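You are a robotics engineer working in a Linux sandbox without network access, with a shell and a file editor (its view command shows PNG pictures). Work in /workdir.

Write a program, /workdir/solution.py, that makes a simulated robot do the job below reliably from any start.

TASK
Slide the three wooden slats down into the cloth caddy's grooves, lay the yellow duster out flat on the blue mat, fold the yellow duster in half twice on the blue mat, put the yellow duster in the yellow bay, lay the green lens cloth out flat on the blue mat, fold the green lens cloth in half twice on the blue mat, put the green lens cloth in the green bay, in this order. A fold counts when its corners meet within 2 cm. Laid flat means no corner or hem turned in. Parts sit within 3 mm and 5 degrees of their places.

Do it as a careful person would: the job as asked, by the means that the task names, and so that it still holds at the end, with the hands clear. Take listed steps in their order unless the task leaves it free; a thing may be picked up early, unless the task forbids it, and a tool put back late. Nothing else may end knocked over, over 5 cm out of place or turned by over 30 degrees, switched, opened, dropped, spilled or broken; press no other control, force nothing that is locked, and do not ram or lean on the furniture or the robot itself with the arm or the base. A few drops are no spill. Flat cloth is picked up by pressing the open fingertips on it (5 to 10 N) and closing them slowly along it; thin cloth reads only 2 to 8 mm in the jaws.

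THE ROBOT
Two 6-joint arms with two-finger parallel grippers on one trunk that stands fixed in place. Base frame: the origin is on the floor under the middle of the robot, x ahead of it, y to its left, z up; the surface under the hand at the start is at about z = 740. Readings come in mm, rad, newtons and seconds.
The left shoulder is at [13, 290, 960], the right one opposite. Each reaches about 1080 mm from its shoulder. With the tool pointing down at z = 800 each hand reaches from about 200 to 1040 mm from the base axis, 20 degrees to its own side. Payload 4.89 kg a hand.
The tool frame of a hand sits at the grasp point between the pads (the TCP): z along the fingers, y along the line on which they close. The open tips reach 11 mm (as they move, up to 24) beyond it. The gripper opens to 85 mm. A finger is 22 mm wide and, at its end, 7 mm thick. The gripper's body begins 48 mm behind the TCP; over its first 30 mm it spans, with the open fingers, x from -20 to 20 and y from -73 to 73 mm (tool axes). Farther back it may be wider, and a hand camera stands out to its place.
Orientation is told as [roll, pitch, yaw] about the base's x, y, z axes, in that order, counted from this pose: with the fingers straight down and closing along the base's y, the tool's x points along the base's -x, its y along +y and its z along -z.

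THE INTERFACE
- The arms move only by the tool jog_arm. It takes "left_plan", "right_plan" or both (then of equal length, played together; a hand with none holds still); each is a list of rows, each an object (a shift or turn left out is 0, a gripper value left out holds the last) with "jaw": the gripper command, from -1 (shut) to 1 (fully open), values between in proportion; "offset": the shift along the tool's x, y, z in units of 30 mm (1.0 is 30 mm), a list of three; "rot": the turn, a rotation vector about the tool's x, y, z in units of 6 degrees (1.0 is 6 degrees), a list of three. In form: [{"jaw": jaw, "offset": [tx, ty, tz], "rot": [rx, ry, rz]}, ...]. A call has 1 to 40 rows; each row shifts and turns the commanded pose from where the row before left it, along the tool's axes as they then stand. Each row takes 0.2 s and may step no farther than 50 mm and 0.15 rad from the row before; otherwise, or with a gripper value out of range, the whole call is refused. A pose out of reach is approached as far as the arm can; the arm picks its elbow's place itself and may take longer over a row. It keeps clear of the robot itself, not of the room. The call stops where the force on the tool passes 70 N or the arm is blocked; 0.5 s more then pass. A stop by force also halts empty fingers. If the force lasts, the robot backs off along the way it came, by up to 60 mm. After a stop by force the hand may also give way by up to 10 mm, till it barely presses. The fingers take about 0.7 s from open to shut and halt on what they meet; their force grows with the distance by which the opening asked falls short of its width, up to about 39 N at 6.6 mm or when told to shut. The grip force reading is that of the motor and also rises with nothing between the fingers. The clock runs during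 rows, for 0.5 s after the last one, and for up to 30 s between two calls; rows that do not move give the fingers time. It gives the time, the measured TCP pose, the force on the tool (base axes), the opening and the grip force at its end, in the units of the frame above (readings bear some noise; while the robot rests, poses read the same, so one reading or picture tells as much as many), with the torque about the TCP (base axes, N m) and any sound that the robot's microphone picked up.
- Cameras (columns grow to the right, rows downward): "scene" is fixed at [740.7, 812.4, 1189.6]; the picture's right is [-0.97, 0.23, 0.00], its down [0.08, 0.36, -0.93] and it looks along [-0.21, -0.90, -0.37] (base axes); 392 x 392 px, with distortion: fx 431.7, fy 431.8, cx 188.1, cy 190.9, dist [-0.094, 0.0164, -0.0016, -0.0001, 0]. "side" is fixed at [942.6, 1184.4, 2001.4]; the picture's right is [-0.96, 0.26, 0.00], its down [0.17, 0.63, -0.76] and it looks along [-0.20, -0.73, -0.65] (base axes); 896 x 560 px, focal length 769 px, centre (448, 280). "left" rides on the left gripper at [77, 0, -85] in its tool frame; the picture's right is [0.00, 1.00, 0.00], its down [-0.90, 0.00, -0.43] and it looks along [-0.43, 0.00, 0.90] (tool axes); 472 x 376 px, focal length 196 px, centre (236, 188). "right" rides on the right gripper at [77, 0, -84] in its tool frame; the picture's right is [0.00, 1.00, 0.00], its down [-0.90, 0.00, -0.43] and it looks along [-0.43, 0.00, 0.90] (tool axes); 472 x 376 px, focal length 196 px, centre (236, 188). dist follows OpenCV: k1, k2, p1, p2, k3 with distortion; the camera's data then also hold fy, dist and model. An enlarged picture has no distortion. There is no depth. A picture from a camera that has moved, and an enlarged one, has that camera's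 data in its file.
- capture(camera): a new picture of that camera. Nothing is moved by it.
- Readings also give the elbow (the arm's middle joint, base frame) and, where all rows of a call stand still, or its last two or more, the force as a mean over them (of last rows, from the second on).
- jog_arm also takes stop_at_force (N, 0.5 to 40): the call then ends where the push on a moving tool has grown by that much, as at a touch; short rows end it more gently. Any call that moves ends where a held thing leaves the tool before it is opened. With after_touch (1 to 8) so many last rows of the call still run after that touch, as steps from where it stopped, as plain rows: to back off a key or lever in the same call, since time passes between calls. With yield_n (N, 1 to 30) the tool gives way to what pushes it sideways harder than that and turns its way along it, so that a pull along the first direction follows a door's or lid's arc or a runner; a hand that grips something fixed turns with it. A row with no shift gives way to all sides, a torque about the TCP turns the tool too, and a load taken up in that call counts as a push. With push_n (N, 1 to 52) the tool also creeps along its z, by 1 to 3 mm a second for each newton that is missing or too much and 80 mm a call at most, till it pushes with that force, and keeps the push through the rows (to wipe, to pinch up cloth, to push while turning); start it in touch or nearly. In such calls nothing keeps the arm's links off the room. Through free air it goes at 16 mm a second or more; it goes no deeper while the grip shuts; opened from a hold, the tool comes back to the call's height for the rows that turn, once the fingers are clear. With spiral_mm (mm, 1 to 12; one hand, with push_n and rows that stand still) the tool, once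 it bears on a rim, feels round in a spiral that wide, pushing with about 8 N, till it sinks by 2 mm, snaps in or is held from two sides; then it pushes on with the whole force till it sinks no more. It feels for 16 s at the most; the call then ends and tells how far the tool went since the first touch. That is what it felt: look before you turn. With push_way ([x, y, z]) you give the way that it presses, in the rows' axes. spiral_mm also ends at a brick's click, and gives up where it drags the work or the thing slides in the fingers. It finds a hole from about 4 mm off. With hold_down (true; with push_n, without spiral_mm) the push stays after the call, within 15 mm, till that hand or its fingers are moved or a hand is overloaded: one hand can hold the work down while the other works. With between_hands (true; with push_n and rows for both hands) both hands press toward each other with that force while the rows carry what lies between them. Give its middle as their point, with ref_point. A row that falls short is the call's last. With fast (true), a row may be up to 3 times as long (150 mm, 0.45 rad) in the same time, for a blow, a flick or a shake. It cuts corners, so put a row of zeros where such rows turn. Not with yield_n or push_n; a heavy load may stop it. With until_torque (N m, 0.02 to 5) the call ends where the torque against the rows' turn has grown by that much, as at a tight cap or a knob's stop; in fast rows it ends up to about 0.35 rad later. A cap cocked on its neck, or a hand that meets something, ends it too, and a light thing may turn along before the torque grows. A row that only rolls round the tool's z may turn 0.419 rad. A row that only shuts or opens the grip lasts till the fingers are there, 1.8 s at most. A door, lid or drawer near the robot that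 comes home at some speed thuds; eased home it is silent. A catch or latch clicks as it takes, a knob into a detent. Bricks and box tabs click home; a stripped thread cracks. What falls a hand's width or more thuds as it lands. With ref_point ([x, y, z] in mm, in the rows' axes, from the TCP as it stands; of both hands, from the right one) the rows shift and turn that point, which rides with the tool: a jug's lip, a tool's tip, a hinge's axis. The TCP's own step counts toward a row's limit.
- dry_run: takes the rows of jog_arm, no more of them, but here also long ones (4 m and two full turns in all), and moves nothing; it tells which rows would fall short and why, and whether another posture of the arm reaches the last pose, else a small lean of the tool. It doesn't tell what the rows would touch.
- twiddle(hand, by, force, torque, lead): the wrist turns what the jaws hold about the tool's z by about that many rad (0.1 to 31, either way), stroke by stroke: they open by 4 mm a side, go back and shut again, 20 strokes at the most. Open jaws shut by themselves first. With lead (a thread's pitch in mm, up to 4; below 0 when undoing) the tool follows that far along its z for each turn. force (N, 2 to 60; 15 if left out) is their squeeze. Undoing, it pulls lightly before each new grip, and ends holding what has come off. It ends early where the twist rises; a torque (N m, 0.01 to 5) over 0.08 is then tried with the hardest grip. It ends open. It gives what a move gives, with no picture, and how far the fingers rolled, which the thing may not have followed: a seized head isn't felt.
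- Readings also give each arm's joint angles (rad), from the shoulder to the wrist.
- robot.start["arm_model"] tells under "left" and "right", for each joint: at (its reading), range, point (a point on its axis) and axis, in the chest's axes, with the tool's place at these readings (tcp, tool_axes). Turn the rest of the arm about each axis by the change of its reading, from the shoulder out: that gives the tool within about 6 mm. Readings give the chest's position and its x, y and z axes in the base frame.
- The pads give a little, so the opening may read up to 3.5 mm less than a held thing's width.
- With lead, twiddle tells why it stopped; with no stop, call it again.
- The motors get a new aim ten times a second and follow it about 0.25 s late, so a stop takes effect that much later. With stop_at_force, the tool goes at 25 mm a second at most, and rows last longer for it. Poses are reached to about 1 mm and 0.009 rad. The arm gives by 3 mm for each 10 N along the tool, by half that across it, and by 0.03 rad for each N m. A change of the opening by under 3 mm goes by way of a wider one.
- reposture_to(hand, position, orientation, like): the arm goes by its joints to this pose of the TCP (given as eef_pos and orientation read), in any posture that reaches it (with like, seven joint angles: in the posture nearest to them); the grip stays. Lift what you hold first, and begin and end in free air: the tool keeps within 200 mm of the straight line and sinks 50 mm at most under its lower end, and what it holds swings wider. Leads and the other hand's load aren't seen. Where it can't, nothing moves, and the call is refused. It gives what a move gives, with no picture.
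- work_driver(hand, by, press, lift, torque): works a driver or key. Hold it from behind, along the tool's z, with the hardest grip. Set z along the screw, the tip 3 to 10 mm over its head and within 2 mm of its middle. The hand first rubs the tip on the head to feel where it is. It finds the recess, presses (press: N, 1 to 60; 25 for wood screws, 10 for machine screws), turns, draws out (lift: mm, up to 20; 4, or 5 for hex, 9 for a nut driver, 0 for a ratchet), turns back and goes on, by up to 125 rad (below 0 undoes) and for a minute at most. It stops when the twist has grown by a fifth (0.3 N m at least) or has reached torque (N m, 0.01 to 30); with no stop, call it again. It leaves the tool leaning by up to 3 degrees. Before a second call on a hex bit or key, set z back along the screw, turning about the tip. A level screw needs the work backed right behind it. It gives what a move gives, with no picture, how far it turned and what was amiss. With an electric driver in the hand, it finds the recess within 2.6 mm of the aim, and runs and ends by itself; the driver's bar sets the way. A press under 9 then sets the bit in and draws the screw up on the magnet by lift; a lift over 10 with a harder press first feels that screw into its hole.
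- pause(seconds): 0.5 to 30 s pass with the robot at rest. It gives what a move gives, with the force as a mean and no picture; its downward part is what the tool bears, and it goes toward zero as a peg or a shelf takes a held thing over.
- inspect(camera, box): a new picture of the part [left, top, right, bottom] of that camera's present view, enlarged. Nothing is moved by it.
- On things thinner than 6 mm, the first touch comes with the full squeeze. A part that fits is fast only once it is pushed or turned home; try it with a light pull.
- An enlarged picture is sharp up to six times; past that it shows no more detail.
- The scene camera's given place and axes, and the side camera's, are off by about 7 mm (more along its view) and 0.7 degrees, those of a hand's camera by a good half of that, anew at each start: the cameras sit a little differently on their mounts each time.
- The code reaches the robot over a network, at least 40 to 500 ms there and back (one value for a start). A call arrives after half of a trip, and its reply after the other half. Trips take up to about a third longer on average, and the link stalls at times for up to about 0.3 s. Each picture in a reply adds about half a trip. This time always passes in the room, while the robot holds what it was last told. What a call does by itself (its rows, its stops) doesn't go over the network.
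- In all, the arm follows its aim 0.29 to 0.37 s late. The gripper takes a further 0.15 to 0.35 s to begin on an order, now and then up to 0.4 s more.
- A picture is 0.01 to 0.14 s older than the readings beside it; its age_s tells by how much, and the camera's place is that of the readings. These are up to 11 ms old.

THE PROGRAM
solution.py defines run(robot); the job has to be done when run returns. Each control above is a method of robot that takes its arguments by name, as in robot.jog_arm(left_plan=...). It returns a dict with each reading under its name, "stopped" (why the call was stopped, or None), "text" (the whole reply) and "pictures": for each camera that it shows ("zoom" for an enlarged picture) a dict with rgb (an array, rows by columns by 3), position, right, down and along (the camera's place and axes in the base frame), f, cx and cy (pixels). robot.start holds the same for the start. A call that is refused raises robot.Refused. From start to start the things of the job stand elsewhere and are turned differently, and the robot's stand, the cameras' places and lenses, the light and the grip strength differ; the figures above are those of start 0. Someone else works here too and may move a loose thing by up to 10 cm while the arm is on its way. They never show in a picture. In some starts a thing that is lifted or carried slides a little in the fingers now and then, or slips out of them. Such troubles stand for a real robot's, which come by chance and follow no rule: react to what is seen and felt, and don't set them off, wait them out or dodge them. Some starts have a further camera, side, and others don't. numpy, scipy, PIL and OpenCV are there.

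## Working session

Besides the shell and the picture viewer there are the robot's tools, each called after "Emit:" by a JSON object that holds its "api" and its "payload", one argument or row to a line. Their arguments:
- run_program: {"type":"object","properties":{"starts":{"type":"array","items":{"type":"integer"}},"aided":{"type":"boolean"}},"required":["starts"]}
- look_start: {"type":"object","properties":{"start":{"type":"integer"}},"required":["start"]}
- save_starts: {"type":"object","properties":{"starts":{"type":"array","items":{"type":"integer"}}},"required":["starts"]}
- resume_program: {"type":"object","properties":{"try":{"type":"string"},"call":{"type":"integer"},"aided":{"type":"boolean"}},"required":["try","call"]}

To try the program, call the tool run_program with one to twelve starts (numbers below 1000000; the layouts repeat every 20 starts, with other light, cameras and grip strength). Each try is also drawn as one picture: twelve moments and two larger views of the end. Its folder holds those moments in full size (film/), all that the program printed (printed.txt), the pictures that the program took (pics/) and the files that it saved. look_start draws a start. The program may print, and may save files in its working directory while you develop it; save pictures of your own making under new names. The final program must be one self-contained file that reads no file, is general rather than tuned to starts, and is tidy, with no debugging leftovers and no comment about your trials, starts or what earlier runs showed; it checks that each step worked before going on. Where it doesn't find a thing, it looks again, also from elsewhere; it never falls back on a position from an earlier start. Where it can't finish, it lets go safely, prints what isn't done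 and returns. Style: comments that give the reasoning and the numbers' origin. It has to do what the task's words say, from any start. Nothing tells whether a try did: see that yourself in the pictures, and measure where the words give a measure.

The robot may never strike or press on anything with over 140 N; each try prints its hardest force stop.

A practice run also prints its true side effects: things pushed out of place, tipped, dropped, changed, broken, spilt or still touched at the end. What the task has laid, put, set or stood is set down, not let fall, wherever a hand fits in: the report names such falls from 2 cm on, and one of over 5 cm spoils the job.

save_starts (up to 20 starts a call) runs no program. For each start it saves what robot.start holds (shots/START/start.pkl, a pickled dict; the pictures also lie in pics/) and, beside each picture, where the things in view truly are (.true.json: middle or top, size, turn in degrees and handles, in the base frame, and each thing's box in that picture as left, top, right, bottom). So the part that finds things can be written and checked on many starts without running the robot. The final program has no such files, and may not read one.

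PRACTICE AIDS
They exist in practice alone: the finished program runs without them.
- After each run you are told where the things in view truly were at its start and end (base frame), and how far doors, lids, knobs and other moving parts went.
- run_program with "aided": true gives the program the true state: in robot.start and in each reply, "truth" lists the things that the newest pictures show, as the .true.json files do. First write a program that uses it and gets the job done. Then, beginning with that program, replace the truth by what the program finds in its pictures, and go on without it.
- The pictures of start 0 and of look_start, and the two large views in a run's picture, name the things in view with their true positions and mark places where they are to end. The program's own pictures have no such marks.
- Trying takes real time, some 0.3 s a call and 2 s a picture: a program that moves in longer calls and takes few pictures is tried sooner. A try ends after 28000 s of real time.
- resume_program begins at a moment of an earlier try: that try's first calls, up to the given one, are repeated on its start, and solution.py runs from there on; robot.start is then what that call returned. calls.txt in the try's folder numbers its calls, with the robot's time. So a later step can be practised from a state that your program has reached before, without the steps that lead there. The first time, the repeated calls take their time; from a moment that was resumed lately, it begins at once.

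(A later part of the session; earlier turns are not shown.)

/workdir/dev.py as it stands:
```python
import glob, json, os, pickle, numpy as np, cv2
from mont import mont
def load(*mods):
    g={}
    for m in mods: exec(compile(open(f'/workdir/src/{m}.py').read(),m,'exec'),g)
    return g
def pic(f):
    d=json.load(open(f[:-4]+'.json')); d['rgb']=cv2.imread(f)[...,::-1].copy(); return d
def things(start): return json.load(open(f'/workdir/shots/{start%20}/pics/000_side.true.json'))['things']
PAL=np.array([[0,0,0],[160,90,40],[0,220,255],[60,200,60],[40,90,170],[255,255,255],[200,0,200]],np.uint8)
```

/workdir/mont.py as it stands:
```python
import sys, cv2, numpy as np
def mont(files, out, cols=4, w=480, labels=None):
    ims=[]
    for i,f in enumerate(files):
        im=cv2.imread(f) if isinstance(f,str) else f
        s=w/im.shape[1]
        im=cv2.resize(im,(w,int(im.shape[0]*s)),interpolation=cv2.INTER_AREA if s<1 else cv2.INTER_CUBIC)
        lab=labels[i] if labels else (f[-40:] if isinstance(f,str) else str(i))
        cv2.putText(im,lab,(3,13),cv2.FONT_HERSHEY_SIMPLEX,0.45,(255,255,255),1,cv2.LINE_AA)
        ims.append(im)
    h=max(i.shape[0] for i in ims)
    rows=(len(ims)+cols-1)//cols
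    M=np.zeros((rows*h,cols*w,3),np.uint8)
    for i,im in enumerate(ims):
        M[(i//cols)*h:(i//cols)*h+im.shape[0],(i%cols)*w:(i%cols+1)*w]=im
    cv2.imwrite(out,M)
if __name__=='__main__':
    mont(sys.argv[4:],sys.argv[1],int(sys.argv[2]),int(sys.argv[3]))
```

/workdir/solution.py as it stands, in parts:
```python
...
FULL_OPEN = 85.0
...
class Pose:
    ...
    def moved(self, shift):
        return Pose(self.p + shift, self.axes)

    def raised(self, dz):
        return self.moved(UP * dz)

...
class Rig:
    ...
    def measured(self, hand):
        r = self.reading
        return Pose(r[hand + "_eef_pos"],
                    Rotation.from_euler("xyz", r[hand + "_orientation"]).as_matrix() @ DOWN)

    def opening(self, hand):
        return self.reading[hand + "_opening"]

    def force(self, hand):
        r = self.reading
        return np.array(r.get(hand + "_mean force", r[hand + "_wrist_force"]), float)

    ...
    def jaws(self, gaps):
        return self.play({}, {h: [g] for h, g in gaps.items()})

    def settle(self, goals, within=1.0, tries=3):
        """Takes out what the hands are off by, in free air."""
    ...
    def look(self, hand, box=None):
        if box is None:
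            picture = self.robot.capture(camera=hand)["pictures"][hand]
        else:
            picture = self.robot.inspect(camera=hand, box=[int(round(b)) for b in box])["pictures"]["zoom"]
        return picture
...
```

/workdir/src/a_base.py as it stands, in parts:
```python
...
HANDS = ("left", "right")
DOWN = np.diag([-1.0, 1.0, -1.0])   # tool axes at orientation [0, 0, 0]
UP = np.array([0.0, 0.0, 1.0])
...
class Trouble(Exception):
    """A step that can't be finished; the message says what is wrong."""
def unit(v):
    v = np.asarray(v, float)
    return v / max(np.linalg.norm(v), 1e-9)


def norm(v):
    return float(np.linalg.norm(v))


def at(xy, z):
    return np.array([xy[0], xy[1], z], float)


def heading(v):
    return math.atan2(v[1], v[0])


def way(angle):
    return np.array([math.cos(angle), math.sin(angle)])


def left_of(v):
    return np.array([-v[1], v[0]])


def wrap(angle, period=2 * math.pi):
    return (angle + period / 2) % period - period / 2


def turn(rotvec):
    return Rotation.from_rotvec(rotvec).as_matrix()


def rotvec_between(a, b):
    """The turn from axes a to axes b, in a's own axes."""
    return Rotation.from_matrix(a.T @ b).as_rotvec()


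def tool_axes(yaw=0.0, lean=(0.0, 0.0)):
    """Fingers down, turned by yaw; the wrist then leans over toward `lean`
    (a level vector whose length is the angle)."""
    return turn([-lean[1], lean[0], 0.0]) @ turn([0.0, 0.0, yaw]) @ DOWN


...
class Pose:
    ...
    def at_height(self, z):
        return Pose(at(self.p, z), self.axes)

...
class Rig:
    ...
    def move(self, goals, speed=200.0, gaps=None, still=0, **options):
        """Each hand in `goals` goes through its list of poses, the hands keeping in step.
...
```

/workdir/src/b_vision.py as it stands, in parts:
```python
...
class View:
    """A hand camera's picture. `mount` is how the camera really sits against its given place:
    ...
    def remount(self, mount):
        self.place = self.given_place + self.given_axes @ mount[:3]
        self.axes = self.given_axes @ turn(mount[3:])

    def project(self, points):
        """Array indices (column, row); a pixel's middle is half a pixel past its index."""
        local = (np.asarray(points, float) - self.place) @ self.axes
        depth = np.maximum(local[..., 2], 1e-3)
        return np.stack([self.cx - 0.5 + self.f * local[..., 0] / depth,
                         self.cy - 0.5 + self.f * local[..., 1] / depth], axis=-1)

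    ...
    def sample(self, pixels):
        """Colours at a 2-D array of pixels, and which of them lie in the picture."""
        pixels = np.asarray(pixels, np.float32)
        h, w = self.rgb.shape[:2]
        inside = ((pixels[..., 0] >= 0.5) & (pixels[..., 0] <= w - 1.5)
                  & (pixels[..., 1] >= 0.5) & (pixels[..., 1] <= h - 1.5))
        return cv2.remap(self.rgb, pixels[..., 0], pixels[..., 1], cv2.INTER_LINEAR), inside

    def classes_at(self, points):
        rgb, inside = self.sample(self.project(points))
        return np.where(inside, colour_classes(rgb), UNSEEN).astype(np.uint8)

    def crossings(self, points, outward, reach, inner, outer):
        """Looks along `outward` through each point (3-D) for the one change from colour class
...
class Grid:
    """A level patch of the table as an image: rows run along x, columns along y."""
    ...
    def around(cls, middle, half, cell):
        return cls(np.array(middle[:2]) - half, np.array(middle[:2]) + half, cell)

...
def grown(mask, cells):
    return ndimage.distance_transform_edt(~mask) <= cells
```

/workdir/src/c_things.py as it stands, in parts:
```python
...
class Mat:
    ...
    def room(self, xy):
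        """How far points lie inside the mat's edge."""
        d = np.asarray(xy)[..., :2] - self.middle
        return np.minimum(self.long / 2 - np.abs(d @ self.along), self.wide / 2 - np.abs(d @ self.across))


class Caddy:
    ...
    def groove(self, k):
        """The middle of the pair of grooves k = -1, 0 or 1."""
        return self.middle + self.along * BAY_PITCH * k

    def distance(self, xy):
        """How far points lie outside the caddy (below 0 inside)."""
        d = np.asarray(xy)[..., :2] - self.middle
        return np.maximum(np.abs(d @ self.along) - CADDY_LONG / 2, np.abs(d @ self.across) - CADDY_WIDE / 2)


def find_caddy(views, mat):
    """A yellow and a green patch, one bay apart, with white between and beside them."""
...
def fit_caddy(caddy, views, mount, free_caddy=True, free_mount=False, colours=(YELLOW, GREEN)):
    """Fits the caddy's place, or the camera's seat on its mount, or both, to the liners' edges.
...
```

```bash
cd /workdir; cat > src/d_arms.py <<'E'


# ---------------------------------------------------------------- the arms in the room

# Link sizes in mm, from robot.start["arm_model"]; the two arms are mirror images.
ARM_FOOT = {"left": np.array([60.0, 420.0, 960.0]), "right": np.array([60.0, -420.0, 960.0])}
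SIDE = {"left": 1.0, "right": -1.0}
UPPER_ARM, FOREARM, WRIST_ASIDE, WRIST_OUT, WRIST_TO_TCP = 425.0, 392.0, 134.0, 100.0, 242.0
ROLL_LIMIT = 2.85                   # the last joint ends at 2.97 rad
SAFE_Z = 900.0                      # a hand at this height passes over all that is on the table


def other(hand):
    return "right" if hand == "left" else "left"


class Posture:
    """Where an arm's links are when its tool has a given pose (elbow up)."""

    def __init__(self, hand, pose):
        foot, z = ARM_FOOT[hand], pose.axes[:, 2]
        wrist = pose.p - WRIST_TO_TCP * z
        d = (wrist - foot)[:2]
        self.heading = heading(d) + SIDE[hand] * math.asin(min(WRIST_ASIDE / max(norm(d), 1.0), 1.0))
        ahead = at(way(self.heading), 0)
        left = at(left_of(ahead), 0)
        outward = SIDE[hand] * left
        link = unit(np.cross(z, left))
        knuckle = wrist - WRIST_OUT * link + (WRIST_ASIDE - 7) * outward
        forward, height = (knuckle - foot) @ ahead, knuckle[2] - foot[2]
        span = math.hypot(forward, height)
        bend = math.acos(np.clip((span ** 2 + UPPER_ARM ** 2 - FOREARM ** 2) / (2 * span * UPPER_ARM), -1, 1))
        rise = math.atan2(height, forward) + bend
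        elbow = foot + UPPER_ARM * (math.cos(rise) * ahead + math.sin(rise) * UP)
        self.roll = math.atan2(np.cross(link, pose.axes[:, 0]) @ z, -link @ pose.axes[:, 0])
        # Nearly stretched the arm follows badly; folded up, the hand meets the upper arm.
        self.spare = min(UPPER_ARM + FOREARM - 12 - span, forward - 110)
        camera = pose.p + pose.axes @ np.array([85.0, 0.0, -100.0])
        fingers = 45 * pose.axes[:, 1]
        self.capsules = [(foot - 138 * outward, elbow - 138 * outward, 62), (elbow - 150 * outward, elbow + 10 * outward, 62),
                         (elbow, knuckle, 48), (knuckle + 15 * outward, wrist - WRIST_OUT * link, 48),
                         (wrist - (WRIST_OUT + 15) * link, wrist, 46), (wrist - 20 * z, pose.p - 95 * z, 46),
                         (camera, pose.p + pose.axes @ np.array([-45.0, 0.0, -130.0]), 30),
                         (pose.p - 65 * z - fingers, pose.p - 65 * z + fingers, 24), (pose.p - 60 * z, pose.p + 15 * z, 16)]

    def balls(self):
        s = np.linspace(0, 1, 9)[:, None]
        return (np.concatenate([a + s * (b - a) for a, b, _ in self.capsules]),
                np.repeat([r for _, _, r in self.capsules], len(s)))

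    def gap_to(self, second):
        (p, r), (q, s) = self.balls(), second.balls()
        return float(np.min(np.linalg.norm(p[:, None] - q[None], axis=2) - r[:, None] - s[None]))


class Arms(Rig):
    """Free moves that keep off the wall, the other arm and the wrist's end stop."""

    def __init__(self, robot):
        super().__init__(robot)
        self.mat = None

    def wall_gap(self, posture):
        """A wall rises some 35 mm beyond the mat's right end: the arms stay over the mat."""
        if self.mat is None:
            return math.inf
        points, radii = posture.balls()
        return float(np.min((points[:, :2] - self.mat.middle) @ self.mat.along - radii)) + self.mat.long / 2 + 10

    def can(self, hand, *poses):
        postures = [Posture(hand, pose) for pose in poses]
        return all(p.spare > 0 and abs(p.roll) < ROLL_LIMIT and self.wall_gap(p) > 0 for p in postures)

    def rest_pose(self, hand):
        return Pose((430, 480, 1080) if hand == "left" else (430, -310, 1080), tool_axes())

    def route(self, hand, goal, over):
        """Up to the height `over`, across and down, rolling the way that the wrist allows."""
        start = self.aim[hand]
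        first = start.at_height(max(start.p[2], over))
        last = goal.at_height(max(goal.p[2], over))
        swing = rotvec_between(first.axes, last.axes)
        if abs(Posture(hand, last).roll - Posture(hand, first).roll) > 2.0 or norm(swing) > 2.0:
            middle = first.toward(last, 0.5)
            mean_roll = (Posture(hand, first).roll + Posture(hand, last).roll) / 2
            middle.axes = middle.axes @ turn([0, 0, Posture(hand, middle).roll - mean_roll])
        else:
            middle = first.toward(last, 0.5)
        return [first, middle, last, goal]

    def route_gap(self, routes):
        paths = {h: [self.aim[h]] + routes.get(h, [self.aim[h]] * 4) for h in HANDS}
        return min(Posture("left", paths["left"][i].toward(paths["left"][i + 1], s))
                   .gap_to(Posture("right", paths["right"][i].toward(paths["right"][i + 1], s)))
                   for i in range(4) for s in (0.33, 0.67, 1.0))

    def travel(self, goals, over=SAFE_Z, gaps=None, speed=240.0, still=0):
        """Takes hands through free air. A hand that has no goal and is in the way makes room."""
        goals = dict(goals)
        routes = {h: self.route(h, g, over) for h, g in goals.items()}
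        if len(goals) == 1 and self.route_gap(routes) < 25:
            idle = other(next(iter(goals)))
            routes[idle] = self.route(idle, self.rest_pose(idle), SAFE_Z)
            if self.route_gap(routes) < 25:
                self.move({idle: routes.pop(idle)}, speed=speed)
        stopped = self.move(routes, speed=speed, gaps=gaps, still=still)
        if stopped:
            raise Trouble("a free move was stopped: " + stopped)

    def view_pose(self, hand, target, height, yaws=(0.0,)):
        """A pose from which the point `target` is in the middle of the band that the fingers
        leave free. That middle lies 6 degrees ahead of the tool's z; the camera sits 77 mm
        behind the TCP and 85 mm above it. Far targets are looked at aslant."""
        for slant in (0.0, 0.15, 0.3, 0.45, 0.6):
            for yaw in yaws:
                for toward in (unit(ARM_FOOT[hand][:2] - target[:2]), -unit(ARM_FOOT[hand][:2] - target[:2]),
                               np.array([0.0, -SIDE[hand]])):
                    axes = tool_axes(yaw, slant * toward)
                    ray = axes @ np.array([-0.105, 0.0, 1.0])
                    camera = target + ray * height / ray[2]
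                    pose = Pose(camera - axes @ np.array([77.0, 0.0, -85.0]), axes)
                    if self.can(hand, pose):
                        return pose
        return None
E
cat > src/e_slats.py <<'E'


# ---------------------------------------------------------------- the slats

SLAT_TOP_Z = TABLE_Z + SLAT_HIGH
SLAT_HOLD = 4.0                     # the TCP grips this far under a slat's top: 27 mm of pad on it
SLAT_JAW = 34.0                     # 11 mm to spare a side, and narrow enough between neighbours


class Slat:
    """A slat by its top face: the middle, and axes with x along it and z out of the face."""

    def __init__(self, middle, axes):
        self.middle, self.axes = np.array(middle, float), np.array(axes, float)
        self.covered = 0.0

    @classmethod
    def standing(cls, xy, angle, z=SLAT_TOP_Z):
        return cls(at(xy, z), turn([0, 0, angle]))

    @property
    def angle(self):
        return heading(self.axes[:, 0])


def find_slats(views, mat, caddy):
    """Standing slats outside the caddy. Seen from anywhere, a spot on a slat's outline is wood
    at its top and at its foot; cloth may hide a part of it, the mat's blue can't show there."""
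    grid = Grid.around(mat.middle, np.abs(mat.along) * mat.long / 2 + np.abs(mat.across) * mat.wide / 2 + 20, 3.0)
    wood = np.zeros(grid.shape, bool)
    refuted = np.zeros(grid.shape, bool)
    for view in views:
        top = view.classes_at(grid.points(SLAT_TOP_Z - 4))
        foot = view.classes_at(grid.points(TABLE_Z + 14))
        wood |= top == WOOD
        refuted |= ~grown(top != MAT, 1) | ~grown(foot != MAT, 1) | ~grown(top != WHITE, 1)
    xy = grid.points(0)
    refuted |= (mat.room(xy) < 4) | (caddy.distance(xy) < 2)
    evidence = np.where(refuted, -2.0, wood.astype(float)).astype(np.float32)
    half = int(SLAT_LONG / 2 / grid.cell) + 2
    offsets = np.stack(np.indices((2 * half + 1,) * 2), axis=-1) * grid.cell - half * grid.cell
    angles = np.radians(np.arange(0, 180, 2))

    def stencil(angle, long, thick):
        inside = (np.clip((long / 2 - np.abs(offsets @ way(angle))) / grid.cell + 0.5, 0, 1)
                  * np.clip((thick / 2 - np.abs(offsets @ left_of(way(angle)))) / grid.cell + 0.5, 0, 1))
        return (inside / inside.sum()).astype(np.float32)

    slats = []
    for _ in range(3):
        best = (0.45, None, None)   # at least this share of it must be in sight
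        for angle in angles:
            score = cv2.filter2D(evidence, -1, stencil(angle, SLAT_LONG, SLAT_THICK), borderType=cv2.BORDER_REPLICATE)
            spot = np.unravel_index(np.argmax(score), score.shape)
            if score[spot] > best[0]:
                best = (score[spot], grid.xy(spot), angle)
        score, middle, angle = best
        if middle is None:
            break
        slat = Slat.standing(middle, angle)
        slat.covered = 1.0 - float(score)
        slats.append(slat)
        d = xy[..., :2] - middle
        evidence[(np.abs(d @ way(angle)) < SLAT_LONG / 2 + 3) & (np.abs(d @ left_of(way(angle))) < 14)] = -2.0
    return slats


def fit_slat(view, slat, reaches, in_hand=False):
    """Fits a slat's top face to its edges in a view from straight above it. On the table it can
    only shift and turn; in the hand it can also sink and tip. None if it isn't there."""
    start, values = slat, np.zeros(5)
    free = np.array([True, True, True, in_hand, in_hand])
    beyond = (MAT, WHITE, OTHER, GREEN, YELLOW)

    def placed(v):
        values[free] = v
        return Slat(start.middle + start.axes @ np.array([values[0], values[1], values[3]]),
                    start.axes @ turn([0, values[4] / 100, values[2] / 100]))

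    def misfit(v, rays, normals):
        now = placed(v)
        up = now.axes[:, 2]
        hits = view.place + rays * (((now.middle - view.place) @ up) / (rays @ up))[:, None]
        local = ((hits - now.middle) @ now.axes)[:, :2]
        off = np.sum(local * normals, axis=1) - np.abs(normals) @ np.array([SLAT_LONG, SLAT_THICK]) / 2
        return np.r_[off, 0.01 * v]

    for reach in reaches:
        slat = placed(values[free])
        along = np.linspace(-0.46, 0.46, 56) * SLAT_LONG
        local = [(x, s * SLAT_THICK / 2, 0, s) for s in (1, -1) for x in along]
        local += [(s * SLAT_LONG / 2, y, s, 0) for s in (1, -1) for y in np.linspace(-3, 3, 7)]
        local = np.array(local)
        points = slat.middle + local[:, :2] @ slat.axes[:, :2].T
        outward = local[:, 2:] @ slat.axes[:, :2].T
        rays, normals = [], []
        # Cloth over an end looks like that end, so an end counts only against the mat.
        for chosen, span, outer in ((local[:, 2] == 0, min(reach, 9.0), beyond if in_hand else (MAT, WHITE)),
                                    (local[:, 2] != 0, 2 * reach, beyond if in_hand else (MAT, WHITE, OTHER))):
            found, pixels = view.crossings(points[chosen], outward[chosen], span, WOOD, outer)
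            rays.append(view.rays(pixels))
            normals.append(local[chosen][found, 2:])
        if len(rays[0]) < 16 or len(rays[1]) < 3:
            return None
        result = optimize.least_squares(misfit, values[free], args=(np.concatenate(rays), np.concatenate(normals)),
                                        loss="cauchy", f_scale=reach / 10)
    slat = placed(result.x)
    return slat if np.median(np.abs(result.fun)) < 0.8 else None
E
cat > t3.py <<'E'
from dev import *
import time
g=load('a_base','b_vision','c_things','d_arms','e_slats'); globals().update(g)
np.set_printoptions(precision=2,suppress=True,linewidth=200)
for s in (0,1,2,4,10,14,17,19):
    fs=sorted(f for f in glob.glob(f'runs/006_start{s}/pics/*.png') if 'side' not in f and '/000' not in f)
    V=[View(pic(f),np.zeros(6),'zoom' not in f) for f in fs]
    mat=Mat(V[:4]); c=find_caddy(V[:4],mat)
    c,m,sc=fit_caddy(c,V[5:13]+[V[0],V[2]],np.zeros(6),True,True)
    for v in V[13:]: v.remount(m)
    t=time.time()
    S=find_slats([V[0],V[2]],mat,c)
    print(s,'t',round(time.time()-t,2),len(S))
    for T,v in zip([x for x in things(s) if x['name']=='caddy slat'],V[13:]):
        q=min(S,key=lambda q:norm(q.middle[:2]-T['centre'][:2]))
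        f=fit_slat(v,q,(9,5,3))
        print('   ',q.middle[:2]-T['centre'][:2],round(wrap(np.degrees(q.angle)-T['yaw'],180),1),round(q.covered,2),'|',f and (f.middle[:2]-T['centre'][:2],round(wrap(np.degrees(f.angle)-T['yaw'],180),1)))
s=pickle.load(open('shots/0/start.pkl','rb'))
for h in HANDS:
    P=Posture(h,Pose(s[h+'_eef_pos'],DOWN)); print(P.heading,P.roll,P.spare,s[h+'_joint angles'],P.capsules[2],s[h+'_elbow'])
P=Posture('right',Pose([593.3,-428.5,909.2],tool_axes(0,(0.424,0)))); print(P.heading,P.roll,P.capsules[2],(P.balls()[0][:,1]-P.balls()[1]).min())
E
python3 t3.py
```

```text
0 t 2.65 3
    [ 1.5 -1.5] 0.0 0.06 | None
    [-1.5  0.5] 0.0 0.04 | None
    [0.5 1.5] 0.0 0.17 | None
1 t 2.71 3
    [1.76 1.31] 0.0 0.0 | None
    [-0.24 -1.69] 0.0 0.04 | None
    [-5.24 -3.69] 3.0 0.44 | (array([-0.17,  1.39]), np.float64(0.4))
2 t 2.69 3
    [138.5   1.5] 18.0 0.0 | None
    [ 83.5 -47.5] 21.0 0.0 | (array([ 84.42, -48.47]), np.float64(22.5))
    [-0.5  0.5] -1.0 0.0 | None
4 t 2.8 3
    [-1.5 -1.5] 0.0 0.01 | (array([-0.25, -0.75]), np.float64(-0.0))
    [-0.5 -5.5] 1.0 0.03 | None
    [ 0.5 -2.5] 0.0 0.01 | (array([-0.22, -0.75]), np.float64(-0.0))
10 t 2.78 3
    [-97.5 167.5] -33.0 0.0 | None
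    [178.5 -40.5] 81.0 0.0 | None
    [-1.5  1.5] -2.0 0.0 | (array([0.8 , 0.69]), np.float64(-0.0))
14 t 2.93 3
    [ 0.15 -2.74] 1.0 0.01 | None
    [114.15 -57.74] -39.0 0.01 | None
    [-0.85 -1.74] 1.0 0.01 | (array([-1.48, -1.45]), np.float64(0.2))
17 t 2.98 3
    [77.5 40.5] 28.0 0.09 | (array([80.27, 42.66]), np.float64(27.0))
    [-3.5 -1.5] 1.0 0.09 | None
    [-0.5 -2.5] 0.0 0.03 | None
19 t 2.68 3
    [ 0.5 -0.5] 2.0 0.0 | None
    [-99.5  86.5] -48.0 0.0 | None
    [-192.5   73.5] -57.0 0.0 | None
-0.34961768733848975 0.34961768733848975 228.21364077330202 [0.349, 0.213, 0.0, 1.576, 1.787, 1.571, 0.351] (array([ 143.98,  389.38, 1375.49]), array([ 501.25,  251.67, 1291.2 ]), 48) [142.6, 381.6, 1377.2]
-0.0636695296643417 0.0636695296643417 188.08064509594038 [-0.065, -0.216, 0.0, 1.902, 1.684, 1.571, -0.065] (array([ -31.2 , -414.19, 1375.06]), array([ 357.92, -431.98, 1330.6 ]), 48) [-31.7, -404.7, 1373.1]
-0.22676245532300718 0.2072793304997564 (array([ 232.42, -459.78, 1346.41]), array([ 575.11, -531.67, 1170.03]), 48) -594.2848884452493
```

```bash
cd /workdir; cat > t4.py <<'E'
from dev import *
g=load('a_base','b_vision','c_things','d_arms')
src=open('src/e_slats.py').read().replace("    half = int(SLAT_LONG","    global EV; EV=evidence.copy()\n    half = int(SLAT_LONG")
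exec(src,g); globals().update(g)
ims=[]
for s in (2,10,17,19):
    fs=sorted(f for f in glob.glob(f'runs/006_start{s}/pics/*.png') if 'side' not in f and '/000' not in f)
    V=[View(pic(f),np.zeros(6),'zoom' not in f) for f in fs]
    mat=Mat(V[:4]); c=find_caddy(V[:4],mat)
    c,m,sc=fit_caddy(c,V[5:13]+[V[0],V[2]],np.zeros(6),True,True)
    S=find_slats([V[0],V[2]],mat,c); print([(q.middle,q.angle) for q in S])
    ims.append(cv2.cvtColor(((g['EV']+2)*85).astype(np.uint8),cv2.COLOR_GRAY2BGR))
mont(ims,'v/a.png',2,800)
E
python3 t4.py
```

```text
[(array([ 396.49993896, -545.49993896,  786.        ]), 0.0), (array([ 579.49993896, -548.49993896,  786.        ]), 0.0), (array([564.49993896,  75.50006104, 786.        ]), 1.9198621771937623)]
[(array([ 345.5       , -590.49993896,  786.        ]), 0.0), (array([ 528.5       , -590.49993896,  786.        ]), 0.0), (array([501.5       ,  84.50006104, 786.        ]), 2.548180707911721)]
[(array([570.5,  21.5, 786. ]), 2.6878070480712677), (array([ 645.5, -539.5,  786. ]), 0.0), (array([417.5, 126.5, 786. ]), 2.059488517353309)]
[(array([ 309.5, -590.5,  786. ]), 0.0), (array([ 492.5, -593.5,  786. ]), 0.0), (array([303.5,  48.5, 786. ]), 0.8726646259971649)]
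```

View /workdir/v/a.png

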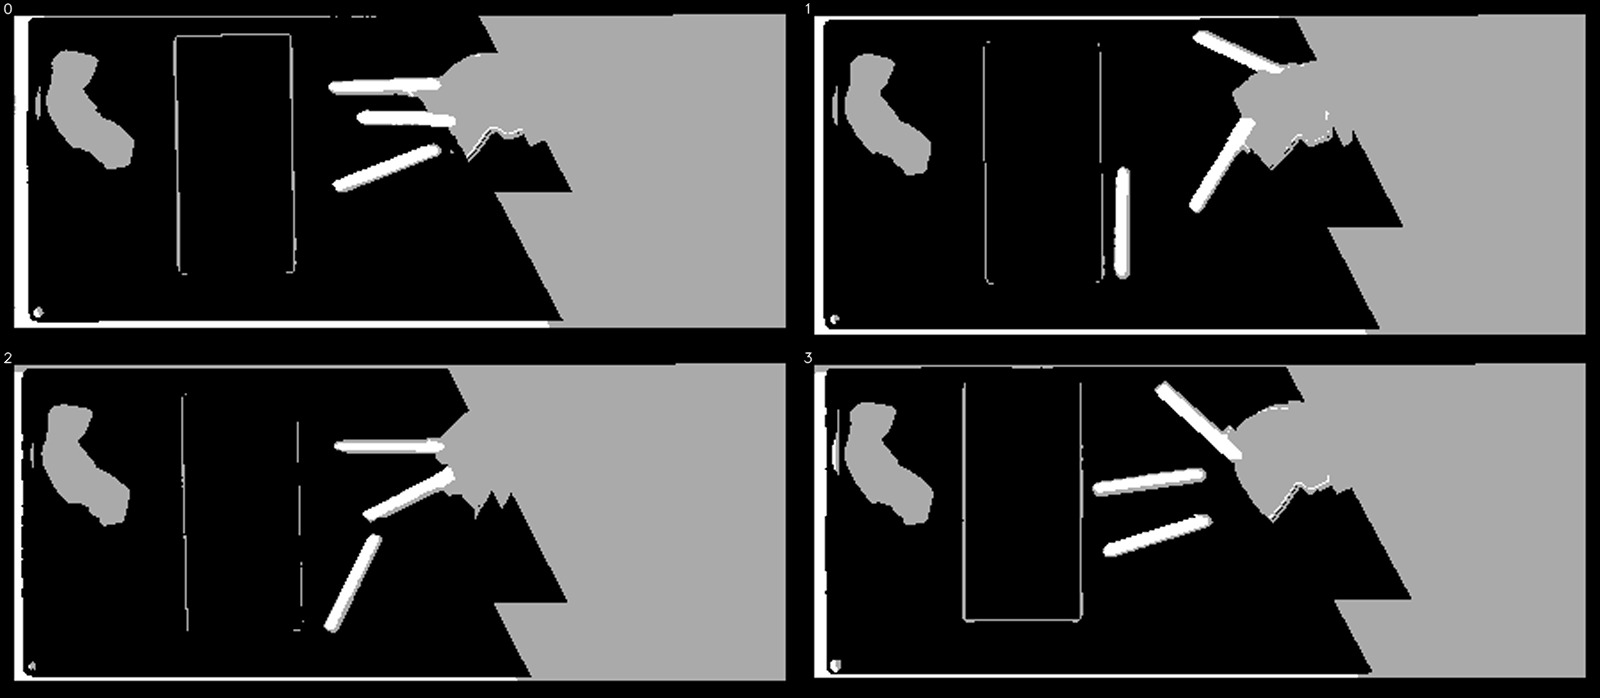

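```bash
cd /workdir; python3 - <<'E'
s=open('src/e_slats.py').read()
s=s.replace("(mat.room(xy) < 4)","(mat.room(xy) < 14)")
s=s.replace("np.arange(0, 180, 2)","np.arange(0, 180, 3)")
s+='''

def slat_in_groove(view, caddy, k):
    """Whether wood shows all along groove k at the height of a seated slat's top."""
    along = np.linspace(-70, 70, 15)[:, None] * caddy.across
    points = np.c_[caddy.groove(k) + along, np.full(15, FLOOR_Z + SLAT_HIGH)]
    label = view.classes_at(points[None])[0]
    return np.mean(label == WOOD) > 0.7


class SlatWork:
    """Puts the slats into the grooves with the right hand, on whose side the caddy stands."""

    def __init__(self, site):
        self.site, self.arms = site, site.arms
        self.hand = "right"

    def run(self):
        slats = find_slats(self.site.views, self.site.mat, self.site.caddy)
        for k in (1, 0, -1):
            for _ in range(5):
                if not slats:
                    slats = find_slats(self.site.survey(), self.site.mat, self.site.caddy)
                # Slats under cloth go last: lifting the cloth off one could upset its neighbour.
                slats.sort(key=lambda s: s.covered)
                held = self.pick(slats.pop(0)) if slats else None
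                if held is not None and self.insert(held, k):
                    break
                slats = []
            else:
                raise Trouble("a slat couldn't be brought into its groove")

    def grip_pose(self, slat):
        """Across the slat's middle, from whichever side twists the wrist less."""
        poses = [Pose(slat.middle - UP * SLAT_HOLD, tool_axes(slat.angle + flip)) for flip in (0, math.pi)]
        poses = [p for p in poses if self.arms.can(self.hand, p, p.raised(120))]
        return min(poses, key=lambda p: abs(Posture(self.hand, p).roll + 0.6), default=None)

    def pick(self, slat):
        """Lifts the slat. Returns it in the tool's axes, or None if it wasn't got."""
        arms, hand = self.arms, self.hand
        grip = self.grip_pose(slat)
        if grip is None:
            raise Trouble("a slat stands out of reach")
        overview = grip.moved(-45 * grip.axes[:, 0]).at_height(960)
        if not arms.can(hand, overview):
            overview = grip.at_height(900)
        arms.travel({hand: overview}, gaps={hand: SLAT_JAW}, still=1)
        slat = fit_slat(arms.look(hand, MIDDLE_BOX), slat, (12, 5, 3))
        grip = slat and self.grip_pose(slat)
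        if grip is None:
            return None
        # A last look with the tips just over it, in case it was moved meanwhile.
        arms.travel({hand: grip.raised(40)}, over=850, still=1)
        view = arms.look(hand, (150, 30, 322, 200))
        if np.mean(view.classes_at((slat.middle + np.outer([25, 35, 45], grip.axes[:, 0]))[None]) != MAT) < 0.9:
            return None
        if arms.move({hand: grip}, speed=25, stop_at_force=8):
            arms.move({hand: grip.raised(60)}, speed=100)
            return None
        arms.settle({hand: grip}, within=1.5)
        arms.jaws({hand: 0.0})
        if abs(arms.opening(hand) - SLAT_THICK + 1) > 3.5:
            arms.jaws({hand: SLAT_JAW})
            arms.move({hand: grip.raised(80)}, speed=100)
            return None
        tool = arms.measured(hand)
        # The pads have squared it up; its x is counted toward the camera.
        middle = tool.axes.T @ (slat.middle - tool.p) * np.array([1, 0, 1])
        arms.move({hand: [grip.raised(8), grip.raised(70)]}, speed=120)
        return Slat(middle, np.diag([1.0, -1.0, -1.0]))

    def entry_pose(self, held, k, out, height, tip):
        """The tool's pose with the slat over groove k, tipped down by `tip` at the camera's end,
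        that end's lower corner `out` from the wall's inner face and at `height`."""
        caddy = self.site.caddy
        toward = caddy.across * np.sign(caddy.across[1])
        axes = turn([0, 0, heading(toward)]) @ turn([0, tip, 0])
        corner = at(caddy.groove(k) + toward * (CADDY_WIDE / 2 - CADDY_FLOOR - out), height)
        middle = corner - axes @ np.array([SLAT_LONG / 2, 0, -SLAT_HIGH])
        tool = axes @ held.axes.T
        return Pose(middle - tool @ held.middle, tool)

    def insert(self, held, k):
        """The slat is only 1 mm shorter than the caddy is wide inside, but the ribs are 6 mm deep.
        So one end goes between its ribs first, 3 mm short of the wall, slides up to the wall, and
        the other end then comes down in its place."""
        arms, hand, site = self.arms, self.hand, self.site
        rim, tip = TABLE_Z + CADDY_HIGH, math.radians(3.0)
        arms.travel({hand: self.entry_pose(held, k, 3, rim + 22, tip)}, over=855, still=1)
        for attempt in range(5):
            if arms.opening(hand) < 6:
                return False
            # The slat may have slid in the fingers and the caddy may have been pushed.
            tool = arms.measured(hand)
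            seen = fit_slat(arms.look(hand, (150, 10, 322, 190)),
                            Slat(tool.p + tool.axes @ held.middle, tool.axes @ held.axes), (7, 3, 2), in_hand=True)
            if seen is not None:
                new = Slat(tool.axes.T @ (seen.middle - tool.p), tool.axes.T @ seen.axes)
                note("held", held.middle, new.middle, np.degrees(rotvec_between(held.axes, new.axes)))
                held = new
            if not site.check_caddy(arms.look(hand)):
                site.find_caddy_again(hand)
                arms.travel({hand: self.entry_pose(held, k, 3, rim + 22, tip)}, over=855, still=1)
                continue
            over = self.entry_pose(held, k, 3, rim + 3, tip)
            arms.move({hand: over}, speed=40)
            arms.settle({hand: over}, within=0.8)
            path = [self.entry_pose(held, k, *stage) for stage in
                    ((3, rim - 4, tip), (-1, rim - 4, tip), (-0.7, rim - 5, tip / 2), (-0.3, rim - 6, 0), (0.2, rim - 10, 0))]
            blocked = arms.move({hand: path}, speed=10, stop_at_force=12)
            seat = self.entry_pose(held, k, 0.5, FLOOR_Z, 0)
            if not blocked:
                arms.move({hand: seat.raised(-5)}, speed=25, stop_at_force=12)
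            left = arms.measured(hand).p[2] - seat.p[2]
            note("seat", k, round(left, 1), blocked is not None)
            if left < 2.0:
                arms.jaws({hand: SLAT_JAW})
                arms.move({hand: arms.aim[hand].raised(70)}, speed=150)
                return True
            arms.move({hand: [arms.aim[hand].at_height(over.p[2] + 8), self.entry_pose(held, k, 3, rim + 22, tip)]},
                      speed=40, still=1)
        raise Trouble("a slat wouldn't go into its groove")
'''
open('src/e_slats.py','w').write(s)
E
cat > src/f_site.py <<'E'


# ---------------------------------------------------------------- the work place

class Site:
    """Finds the mat and the caddy, and trues the hand cameras up on the caddy's liners."""

    def __init__(self, arms):
        self.arms = arms
        self.mat = self.caddy = None
        self.views = []

    def survey(self, height=1120.0):
        """Both hands look down on the table from near and from far."""
        self.by_hand = {h: [] for h in HANDS}
        rows = (400.0, 690.0) if self.mat is None else (self.mat.middle[0] - 90, min(self.mat.middle[0] + 130, 740))
        for x in rows:
            self.arms.travel({h: Pose((x, 200 * SIDE[h], height), tool_axes()) for h in HANDS},
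                             gaps={h: FULL_OPEN for h in HANDS}, still=1)
            for hand in HANDS:
                self.by_hand[hand].append(self.arms.look(hand))
        self.views = self.by_hand["left"] + self.by_hand["right"]
        return self.views

    def locate(self):
        for height in (1120.0, 1200.0, 1050.0):
            self.survey(height)
            self.mat = self.arms.mat = Mat(self.views)
            self.caddy = find_caddy(self.views, self.mat)
            if self.caddy is not None and self.calibrate():
                self.mat = self.arms.mat = Mat(self.views)
                return
        raise Trouble("the caddy wasn't found")

    def caddy_view(self, hand, along, yaw, height):
        target = at(self.caddy.middle + along * self.caddy.along, FLOOR_Z)
        pose = self.arms.view_pose(hand, target, height, (yaw,))
        if pose is None:
            return []
        self.arms.travel({hand: pose}, still=2)
        return [self.arms.look(hand)]

    def calibrate(self):
        """Views from opposite sides part the camera's offset from the caddy's place; views from
        its two ends part the camera's twist from the caddy's."""
        arms, quarter = self.arms, math.pi / 2
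        for hand, spots in (("left", ((0, -quarter, 290), (-60, 0, 380))),
                            ("right", ((90, quarter, 240), (-90, quarter, 240), (0, 0, 400), (-90, -quarter, 240), (90, -quarter, 240)))):
            for spot in spots:
                self.by_hand[hand] += self.caddy_view(hand, *spot)
        for hand in ("right", "left"):
            views = self.by_hand[hand]
            caddy, mount, scatter = fit_caddy(self.caddy, views, arms.mount[hand], hand == "right", True)
            note("calibrated", hand, caddy.middle, round(math.degrees(caddy.angle), 2), mount[:3], np.degrees(mount[3:]), round(scatter, 2))
            if scatter > 0.8 or norm(mount[:3]) > 25 or norm(mount[3:]) > 0.04:
                return False
            self.caddy, arms.mount[hand] = caddy, mount
            # The floor between the liners is the white that takes out each camera's colour cast.
            strip = np.c_[caddy.middle + np.linspace(-50, 50, 21)[:, None] * caddy.across, np.full(21, FLOOR_Z)]
            whites = [rgb[inside] for rgb, inside in (v.sample(v.project(strip[None])) for v in views)]
            white = np.median(np.concatenate(whites), axis=0)
            gain = np.clip(white[1] / white * np.exp([0.03, 0.0, -0.11]), 0.8, 1.25)
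            arms.balance[hand] = arms.balance[hand] * gain
            for view in views:
                view.rgb *= gain.astype(np.float32)
        return True

    def check_caddy(self, view, colours=(YELLOW, GREEN)):
        """Brings the caddy's place up to date from a view of the right hand. False if it isn't there."""
        caddy, _, scatter = fit_caddy(self.caddy, [view], self.arms.mount["right"], colours=colours)
        note("caddy", caddy.middle, round(math.degrees(caddy.angle), 2), round(scatter, 2))
        if scatter < 0.6:
            self.caddy = caddy
        return scatter < 0.6

    def find_caddy_again(self, hand):
        for height in (420, 520):
            views = self.caddy_view(hand, 0, -math.pi / 2, height)
            caddy = find_caddy(views, self.mat)
            if caddy is not None:
                self.caddy = caddy
                if self.check_caddy(views[0]):
                    return
        raise Trouble("the caddy wasn't found again")
E
cat > src/z_trace.py <<'E'


np.set_printoptions(precision=1, suppress=True, linewidth=200)
import time as _time, pickle as _pickle
_LOG = open('log.txt', 'w', buffering=1)
_T0 = _time.time()
_RIG = [None]
def trace(rig, plans, options):
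    _RIG[0] = rig
    r = rig.reading
    s = '   t=%.1f w=%.0f ' % (r['time_s'], _time.time() - _T0)
    for n in sorted(plans):
        h = n[:-5]
        s += '%s n%d p%s e%s F%s o%.1f | ' % (h[0], len(plans[n]), np.array(r[h + '_eef_pos']), rig.measured(h).p - rig.aim[h].p, rig.force(h), r[h + '_opening'])
    extra = [l[:110] for l in r['text'].split('\n') if not (l.startswith(('left_', 'right_', 'time_s', 'chest', 'stops so')) or 'joints allow' in l)]
    print(s, options or '', ' / '.join(extra), file=_LOG)
def note(*a):
    print('#t=%.0f' % (_RIG[0].reading['time_s'] if _RIG[0] else 0), *a, file=_LOG)
def truth(r, name):
    return [t for t in r.get('truth', []) if t['name'] == name]
def save_state(site, name):
    a = site.arms
    _pickle.dump(dict(mount=a.mount, balance=a.balance, mat=vars(site.mat), caddy=(site.caddy.middle, site.caddy.angle), gap=a.gap, t=a.reading['time_s']), open(name + '.pkl', 'wb'))
def load_state(robot, path):
    d = _pickle.load(open(path, 'rb'))
    arms = Arms(robot); site = Site(arms)
    arms.mount, arms.balance, arms.gap = d['mount'], d['balance'], d['gap']
    site.mat = arms.mat = Mat.__new__(Mat); vars(site.mat).update(d['mat'])
    site.caddy = Caddy(*d['caddy'])
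    return site
E
cat > src/exp3.py <<'E'
def run(robot):
    arms=Arms(robot); site=Site(arms)
    site.locate()
    SlatWork(site).run()
    site.survey()
    save_state(site,'slats')
E
cat src/{a_base,b_vision,c_things,d_arms,e_slats,f_site,z_trace,exp3}.py > solution.py
```

```text
(no output)
```

Emit:
{"api": "run_program", "payload": {
  "starts": [0,1,17,10]
}}

```text
start 0: the program ran to its end; ended at 136 s after 81 calls; force stops 0; side effects: none; picture: runs/007_start0/film.png
truly, at the start (base frame, mm): cloth caddy middle [635.0, -200.0, 760.0], turned -90.0 degrees; caddy slat middle [497.0, 8.0, 763.0], turned -134.0 degrees; caddy slat middle [701.0, 105.0, 763.0], turned 88.0 degrees; caddy slat middle [633.0, 29.0, 763.0], turned 88.0 degrees; yellow duster middle [554.0, 263.0, 754.0]; blue mat top [670.0, 100.0, 740.0], turned 90.0 degrees; yellow bay top [541.0, -200.0, 744.0], turned 0.0 degrees; green lens cloth middle [592.0, -436.0, 756.0]; green bay top [729.0, -200.0, 744.0], turned 0.0 degrees
truly, at the end (base frame, mm): cloth caddy middle [634.0, -196.0, 760.0], turned -90.0 degrees; caddy slat middle [822.0, -196.0, 767.0], turned 90.0 degrees; caddy slat middle [633.0, -196.0, 767.0], turned 90.0 degrees; caddy slat middle [446.0, -196.0, 767.0], turned 90.0 degrees; yellow duster middle [554.0, 263.0, 754.0]; blue mat top [670.0, 100.0, 740.0], turned 90.0 degrees; yellow bay top [540.0, -196.0, 744.0], turned 0.0 degrees; green lens cloth middle [592.0, -436.0, 756.0]; green bay top [728.0, -196.0, 744.0], turned 0.0 degrees

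start 1: the program ran to its end; ended at 151 s after 83 calls; force stops 0; side effects: none; picture: runs/007_start1/film.png
truly, at the start (base frame, mm): cloth caddy middle [675.0, -200.0, 760.0], turned -91.0 degrees; caddy slat middle [531.0, 82.0, 763.0], turned -120.0 degrees; caddy slat middle [659.0, 37.0, 763.0], turned -116.0 degrees; caddy slat middle [820.0, 39.0, 763.0], turned -131.0 degrees; yellow duster middle [605.0, 215.0, 756.0]; blue mat top [720.0, 50.0, 740.0], turned 90.0 degrees; yellow bay top [581.0, -199.0, 744.0], turned -1.0 degrees; green lens cloth middle [642.0, -486.0, 756.0]; green bay top [769.0, -201.0, 744.0], turned -1.0 degrees
truly, at the end (base frame, mm): cloth caddy middle [676.0, -198.0, 760.0], turned -91.0 degrees; caddy slat middle [864.0, -201.0, 767.0], turned 89.0 degrees; caddy slat middle [676.0, -199.0, 767.0], turned 89.0 degrees; caddy slat middle [488.0, -196.0, 767.0], turned 89.0 degrees; yellow duster middle [603.0, 214.0, 755.0]; blue mat top [720.0, 50.0, 740.0], turned 90.0 degrees; yellow bay top [582.0, -197.0, 744.0], turned -1.0 degrees; green lens cloth middle [642.0, -486.0, 756.0]; green bay top [770.0, -199.0, 744.0], turned -1.0 degrees

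start 17: the program ran to its end; ended at 156 s after 87 calls; force stops 0; side effects: none; picture: runs/007_start17/film.png
truly, at the start (base frame, mm): cloth caddy middle [452.0, -163.0, 760.0], turned -89.0 degrees; caddy slat middle [340.0, 86.0, 763.0], turned -90.0 degrees; caddy slat middle [421.0, 128.0, 763.0], turned 117.0 degrees; caddy slat middle [571.0, 24.0, 763.0], turned -26.0 degrees; yellow duster middle [355.0, 267.0, 759.0]; blue mat top [470.0, 100.0, 740.0], turned 90.0 degrees; yellow bay top [358.0, -165.0, 744.0], turned 1.0 degrees; green lens cloth middle [392.0, -437.0, 756.0]; green bay top [546.0, -161.0, 744.0], turned 1.0 degrees
truly, at the end (base frame, mm): cloth caddy middle [452.0, -160.0, 760.0], turned -89.0 degrees; caddy slat middle [264.0, -164.0, 767.0], turned 91.0 degrees; caddy slat middle [453.0, -161.0, 767.0], turned 91.0 degrees; caddy slat middle [640.0, -157.0, 767.0], turned -89.0 degrees; yellow duster middle [353.0, 261.0, 753.0]; blue mat top [470.0, 100.0, 740.0], turned 90.0 degrees; yellow bay top [358.0, -162.0, 744.0], turned 1.0 degrees; green lens cloth middle [392.0, -437.0, 756.0]; green bay top [546.0, -159.0, 744.0], turned 1.0 degrees

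start 10: the program crashed; ended at 112 s after 68 calls; force stops 0; side effects: none; picture: runs/007_start10/film.png
truly, at the start (base frame, mm): cloth caddy middle [498.0, -216.0, 760.0], turned -89.0 degrees; caddy slat middle [599.0, -83.0, 763.0], turned -1.0 degrees; caddy slat middle [323.0, 125.0, 763.0], turned -115.0 degrees; caddy slat middle [503.0, 83.0, 763.0], turned 148.0 degrees; yellow duster middle [409.0, 218.0, 759.0]; blue mat top [520.0, 50.0, 740.0], turned 90.0 degrees; yellow bay top [404.0, -217.0, 744.0], turned 1.0 degrees; green lens cloth middle [442.0, -487.0, 756.0]; green bay top [592.0, -215.0, 744.0], turned 1.0 degrees
truly, at the end (base frame, mm): cloth caddy middle [500.0, -214.0, 760.0], turned -89.0 degrees; caddy slat middle [500.0, -214.0, 767.0], turned -89.0 degrees; caddy slat middle [323.0, 125.0, 763.0], turned -115.0 degrees; caddy slat middle [688.0, -212.0, 767.0], turned 91.0 degrees; yellow duster middle [409.0, 218.0, 759.0]; blue mat top [520.0, 50.0, 740.0], turned 90.0 degrees; yellow bay top [406.0, -215.0, 744.0], turned 1.0 degrees; green lens cloth middle [442.0, -487.0, 756.0]; green bay top [594.0, -213.0, 744.0], turned 1.0 degrees
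Traceback (most recent call last):
  File "solution.py", line 941, in run
    SlatWork(site).run()
    ~~~~~~~~~~~~~~~~~~^^
  File "solution.py", line 726, in run
    held = self.pick(slats.pop(0)) if slats else None
           ~~~~~~~~~^^^^^^^^^^^^^^
  File "solution.py", line 744, in pick
    raise Trouble("a slat stands out of reach")
<run_path>.Trouble: a slat stands out of reach
```

```bash
cd /workdir; grep -h '^#' runs/007_start{0,1,17,10}/log.txt | cut -c1-150; sed -n 12,40p runs/007_start0/log.txt | cut -c1-200
```

```text
#t=34 calibrated right [ 634.7 -199.2] 0.0 [-0.9  1.2 -1.2] [ 0.1 -0.1 -0.1] 0.19
#t=34 calibrated left [ 634.7 -199.2] 0.0 [-1.2 -1.3 -3.1] [-0.1  0.4 -0.1] 0.34
#t=56 caddy [ 634.9 -199.2] 0.05 0.12
#t=67 seat 1 -0.2 False
#t=85 caddy [ 633.9 -198.1] 0.27 0.17
#t=96 seat 0 -0.1 False
#t=114 caddy [ 633.8 -195.4] -0.01 0.18
#t=126 seat -1 -0.2 False
#t=35 calibrated right [ 675.4 -199.6] -0.67 [-1.7 -3.7 -1.6] [ 0.2 -0.3 -0.1] 0.22
#t=35 calibrated left [ 675.4 -199.6] -0.67 [-1.  -6.2 -6. ] [-0.4 -0.1  0.1] 0.37
#t=58 held [ 0.8  0.  -4.1] [ 2.2 -0.3  0.4] [0.  0.3 0.1]
#t=58 caddy [ 675.6 -199.8] -0.6 0.22
#t=69 seat 1 -2.0 False
#t=93 held [-0.   0.  -3.9] [ 1.5  0.  -2.6] [0.  0.7 0.1]
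#t=93 caddy [ 676.1 -199.4] -0.64 0.11
#t=104 seat 0 -1.4 False
#t=128 held [ 0.3  0.  -4.4] [ 2.3  0.1 -2.5] [-0.   0.1  0.1]
#t=128 caddy [ 676.1 -197.4] -0.73 0.09
#t=140 seat -1 -1.8 False
#t=35 calibrated right [ 452.3 -162.5] 1.42 [ 2.6 -0.8  5.2] [ 0.1 -0.2 -0.1] 0.19
#t=35 calibrated left [ 452.3 -162.5] 1.42 [-1.6 -4.3  3.9] [-0.4 -0.1  0.1] 0.38
#t=54 caddy [ 451.9 -162.4] 1.44 0.05
#t=66 seat 1 0.0 False
#t=87 caddy [ 452.2 -161.6] 1.41 0.17
#t=96 seat 0 0.1 False
#t=134 caddy [ 452.4 -161.2] 1.4 0.11
#t=145 seat -1 -0.1 False
#t=39 calibrated right [ 498.6 -215.7] 0.81 [-0.2  2.1  7.2] [ 0.1 -0.1 -0.1] 0.23
#t=39 calibrated left [ 498.6 -215.7] 0.81 [ 5.  -2.2  0.3] [ 0.1 -0.1 -0. ] 0.42
#t=57 caddy [ 498.4 -215.6] 0.76 0.15
#t=67 seat 1 -0.0 False
#t=87 caddy [ 500.1 -214.7] 0.95 0.21
#t=97 seat 0 -0.2 False
   t=42.2 w=70 r n19 p[531.4  41.9 959.7] e[ 1.1  0.6 -0.3] F[-0.2 -0.3  0.2] o34.1 |   
   t=44.7 w=75 r n6 p[499.5   9.  822. ] e[ 2.4 -0.1  0. ] F[ 0.2  0.2 -0.5] o34.1 |   
   t=47.5 w=79 r n8 p[498.    9.  781.7] e[ 0.9 -0.1 -0.3] F[-0.1 -0.2 -1.1] o34.1 |  {'stop_at_force': 8} 
   t=49.2 w=82 r n1 p[497.9   8.9 781.5] e[ 0.8 -0.2 -0.5] F[-0.1  0.1  0.4] o12.0 |   
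   t=51.0 w=85 r n5 p[496.6   9.  850.6] e[-0.5 -0.1 -1.4] F[ 0.2  0.2 -1.3] o12.0 |   
   t=55.9 w=93 r n20 p[ 824.  -199.7  847.6] e[ 1.3  0.1 -0.5] F[ 1.7 -0.2 -0.6] o12.0 |   
#t=56 caddy [ 634.9 -199.2] 0.05 0.12
   t=58.1 w=99 r n3 p[ 824.7 -199.7  828.9] e[ 1.8 -0.1 -0.2] F[ 0.4  0.  -0.9] o12.0 |   
   t=59.2 w=101 r n1 p[ 823.3 -199.2  828. ] e[ 0.4  0.4 -1.1] F[ 0.4  0.6 -0.9] o12.0 |   
   t=60.2 w=102 r n1 p[ 822.  -199.8  829.9] e[-0.9 -0.2  0.8] F[-0.6  0.5 -1.4] o12.0 |   
   t=61.3 w=104 r n1 p[ 823.4 -199.   828.8] e[ 0.5  0.6 -0.3] F[-0.1 -0.5 -0.4] o12.0 |   
   t=64.5 w=109 r n12 p[ 822.6 -198.6  812.5] e[-0.3  0.5  1. ] F[ 0.7  0.1 -1.1] o12.0 |  {'stop_at_force': 12} 
   t=66.8 w=114 r n7 p[ 822.4 -198.6  785.3] e[-0.5  0.8  4.8] F[-2.3 -1.   7.9] o12.0 |  {'stop_at_force': 12} 
#t=67 seat 1 -0.2 False
   t=68.7 w=117 r n1 p[ 822.4 -198.7  785.4] e[-0.5  0.7  4.9] F[-0.  -0.2 -0.1] o34.2 |   
   t=70.3 w=120 r n4 p[ 822.5 -197.4  851.8] e[-0.4  2.   1.3] F[-0.5  0.5  0.1] o34.2 |   
   t=73.2 w=124 r n10 p[695.4  61.8 958.3] e[-1.7  1.2 -1.7] F[ 0.3 -0.5 -0.2] o34.2 |   
   t=75.8 w=128 r n6 p[701.1 106.3 819.7] e[-0.1  0.8 -2.3] F[-0.7 -0.1  0.1] o34.2 |   
   t=78.6 w=132 r n8 p[701.2 106.8 781.9] e[-0.   1.3 -0.1] F[-0.4  0.2  0.3] o34.2 |  {'stop_at_force': 8} 
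   t=80.2 w=135 r n1 p[701.1 106.8 781.8] e[-0.1  1.3 -0.2] F[-0.1 -0.1  0.2] o12.0 |   
   t=82.1 w=138 r n5 p[700.7 105.5 851.5] e[-0.5 -0.  -0.5] F[ 0.4  0.7 -0.5] o12.0 |   
   t=85.0 w=143 r n10 p[ 632.6 -197.3  847.3] e[-2.3  0.8 -1.1] F[ 0.4  0.4 -0.9] o12.0 |   
#t=85 caddy [ 633.9 -198.1] 0.27 0.17
   t=87.1 w=149 r n3 p[ 631.7 -197.   828.7] e[-2.2  0.  -0.7] F[ 0.5  0.5 -0.8] o12.0 |   
   t=88.2 w=151 r n1 p[ 633.7 -196.6  829.6] e[-0.2  0.4  0.2] F[ 0.7  0.4 -1. ] o12.0 |   
   t=89.2 w=153 r n1 p[ 634.9 -196.7  829.3] e[ 1.   0.3 -0.1] F[ 0.2 -0.1 -0.9] o12.0 |   
   t=90.3 w=155 r n1 p[ 634.8 -196.7  829.3] e[ 0.9  0.3 -0.1] F[-1.  -0.6 -0.7] o12.0 |   
   t=93.6 w=162 r n12 p[ 634.1 -194.7  811.6] e[ 0.2  1.9 -0.2] F[-0.2 -0.2 -1. ] o12.0 |  {'stop_at_force': 12} 
   t=96.3 w=167 r n7 p[ 634.2 -195.2  785.7] e[0.3 1.7 4.9] F[ 0.6  0.2 -0.5] o12.0 |  {'stop_at_force': 12} stopped in row 7 (right hand): the force on the tool changed by as much as was asked; the c
```

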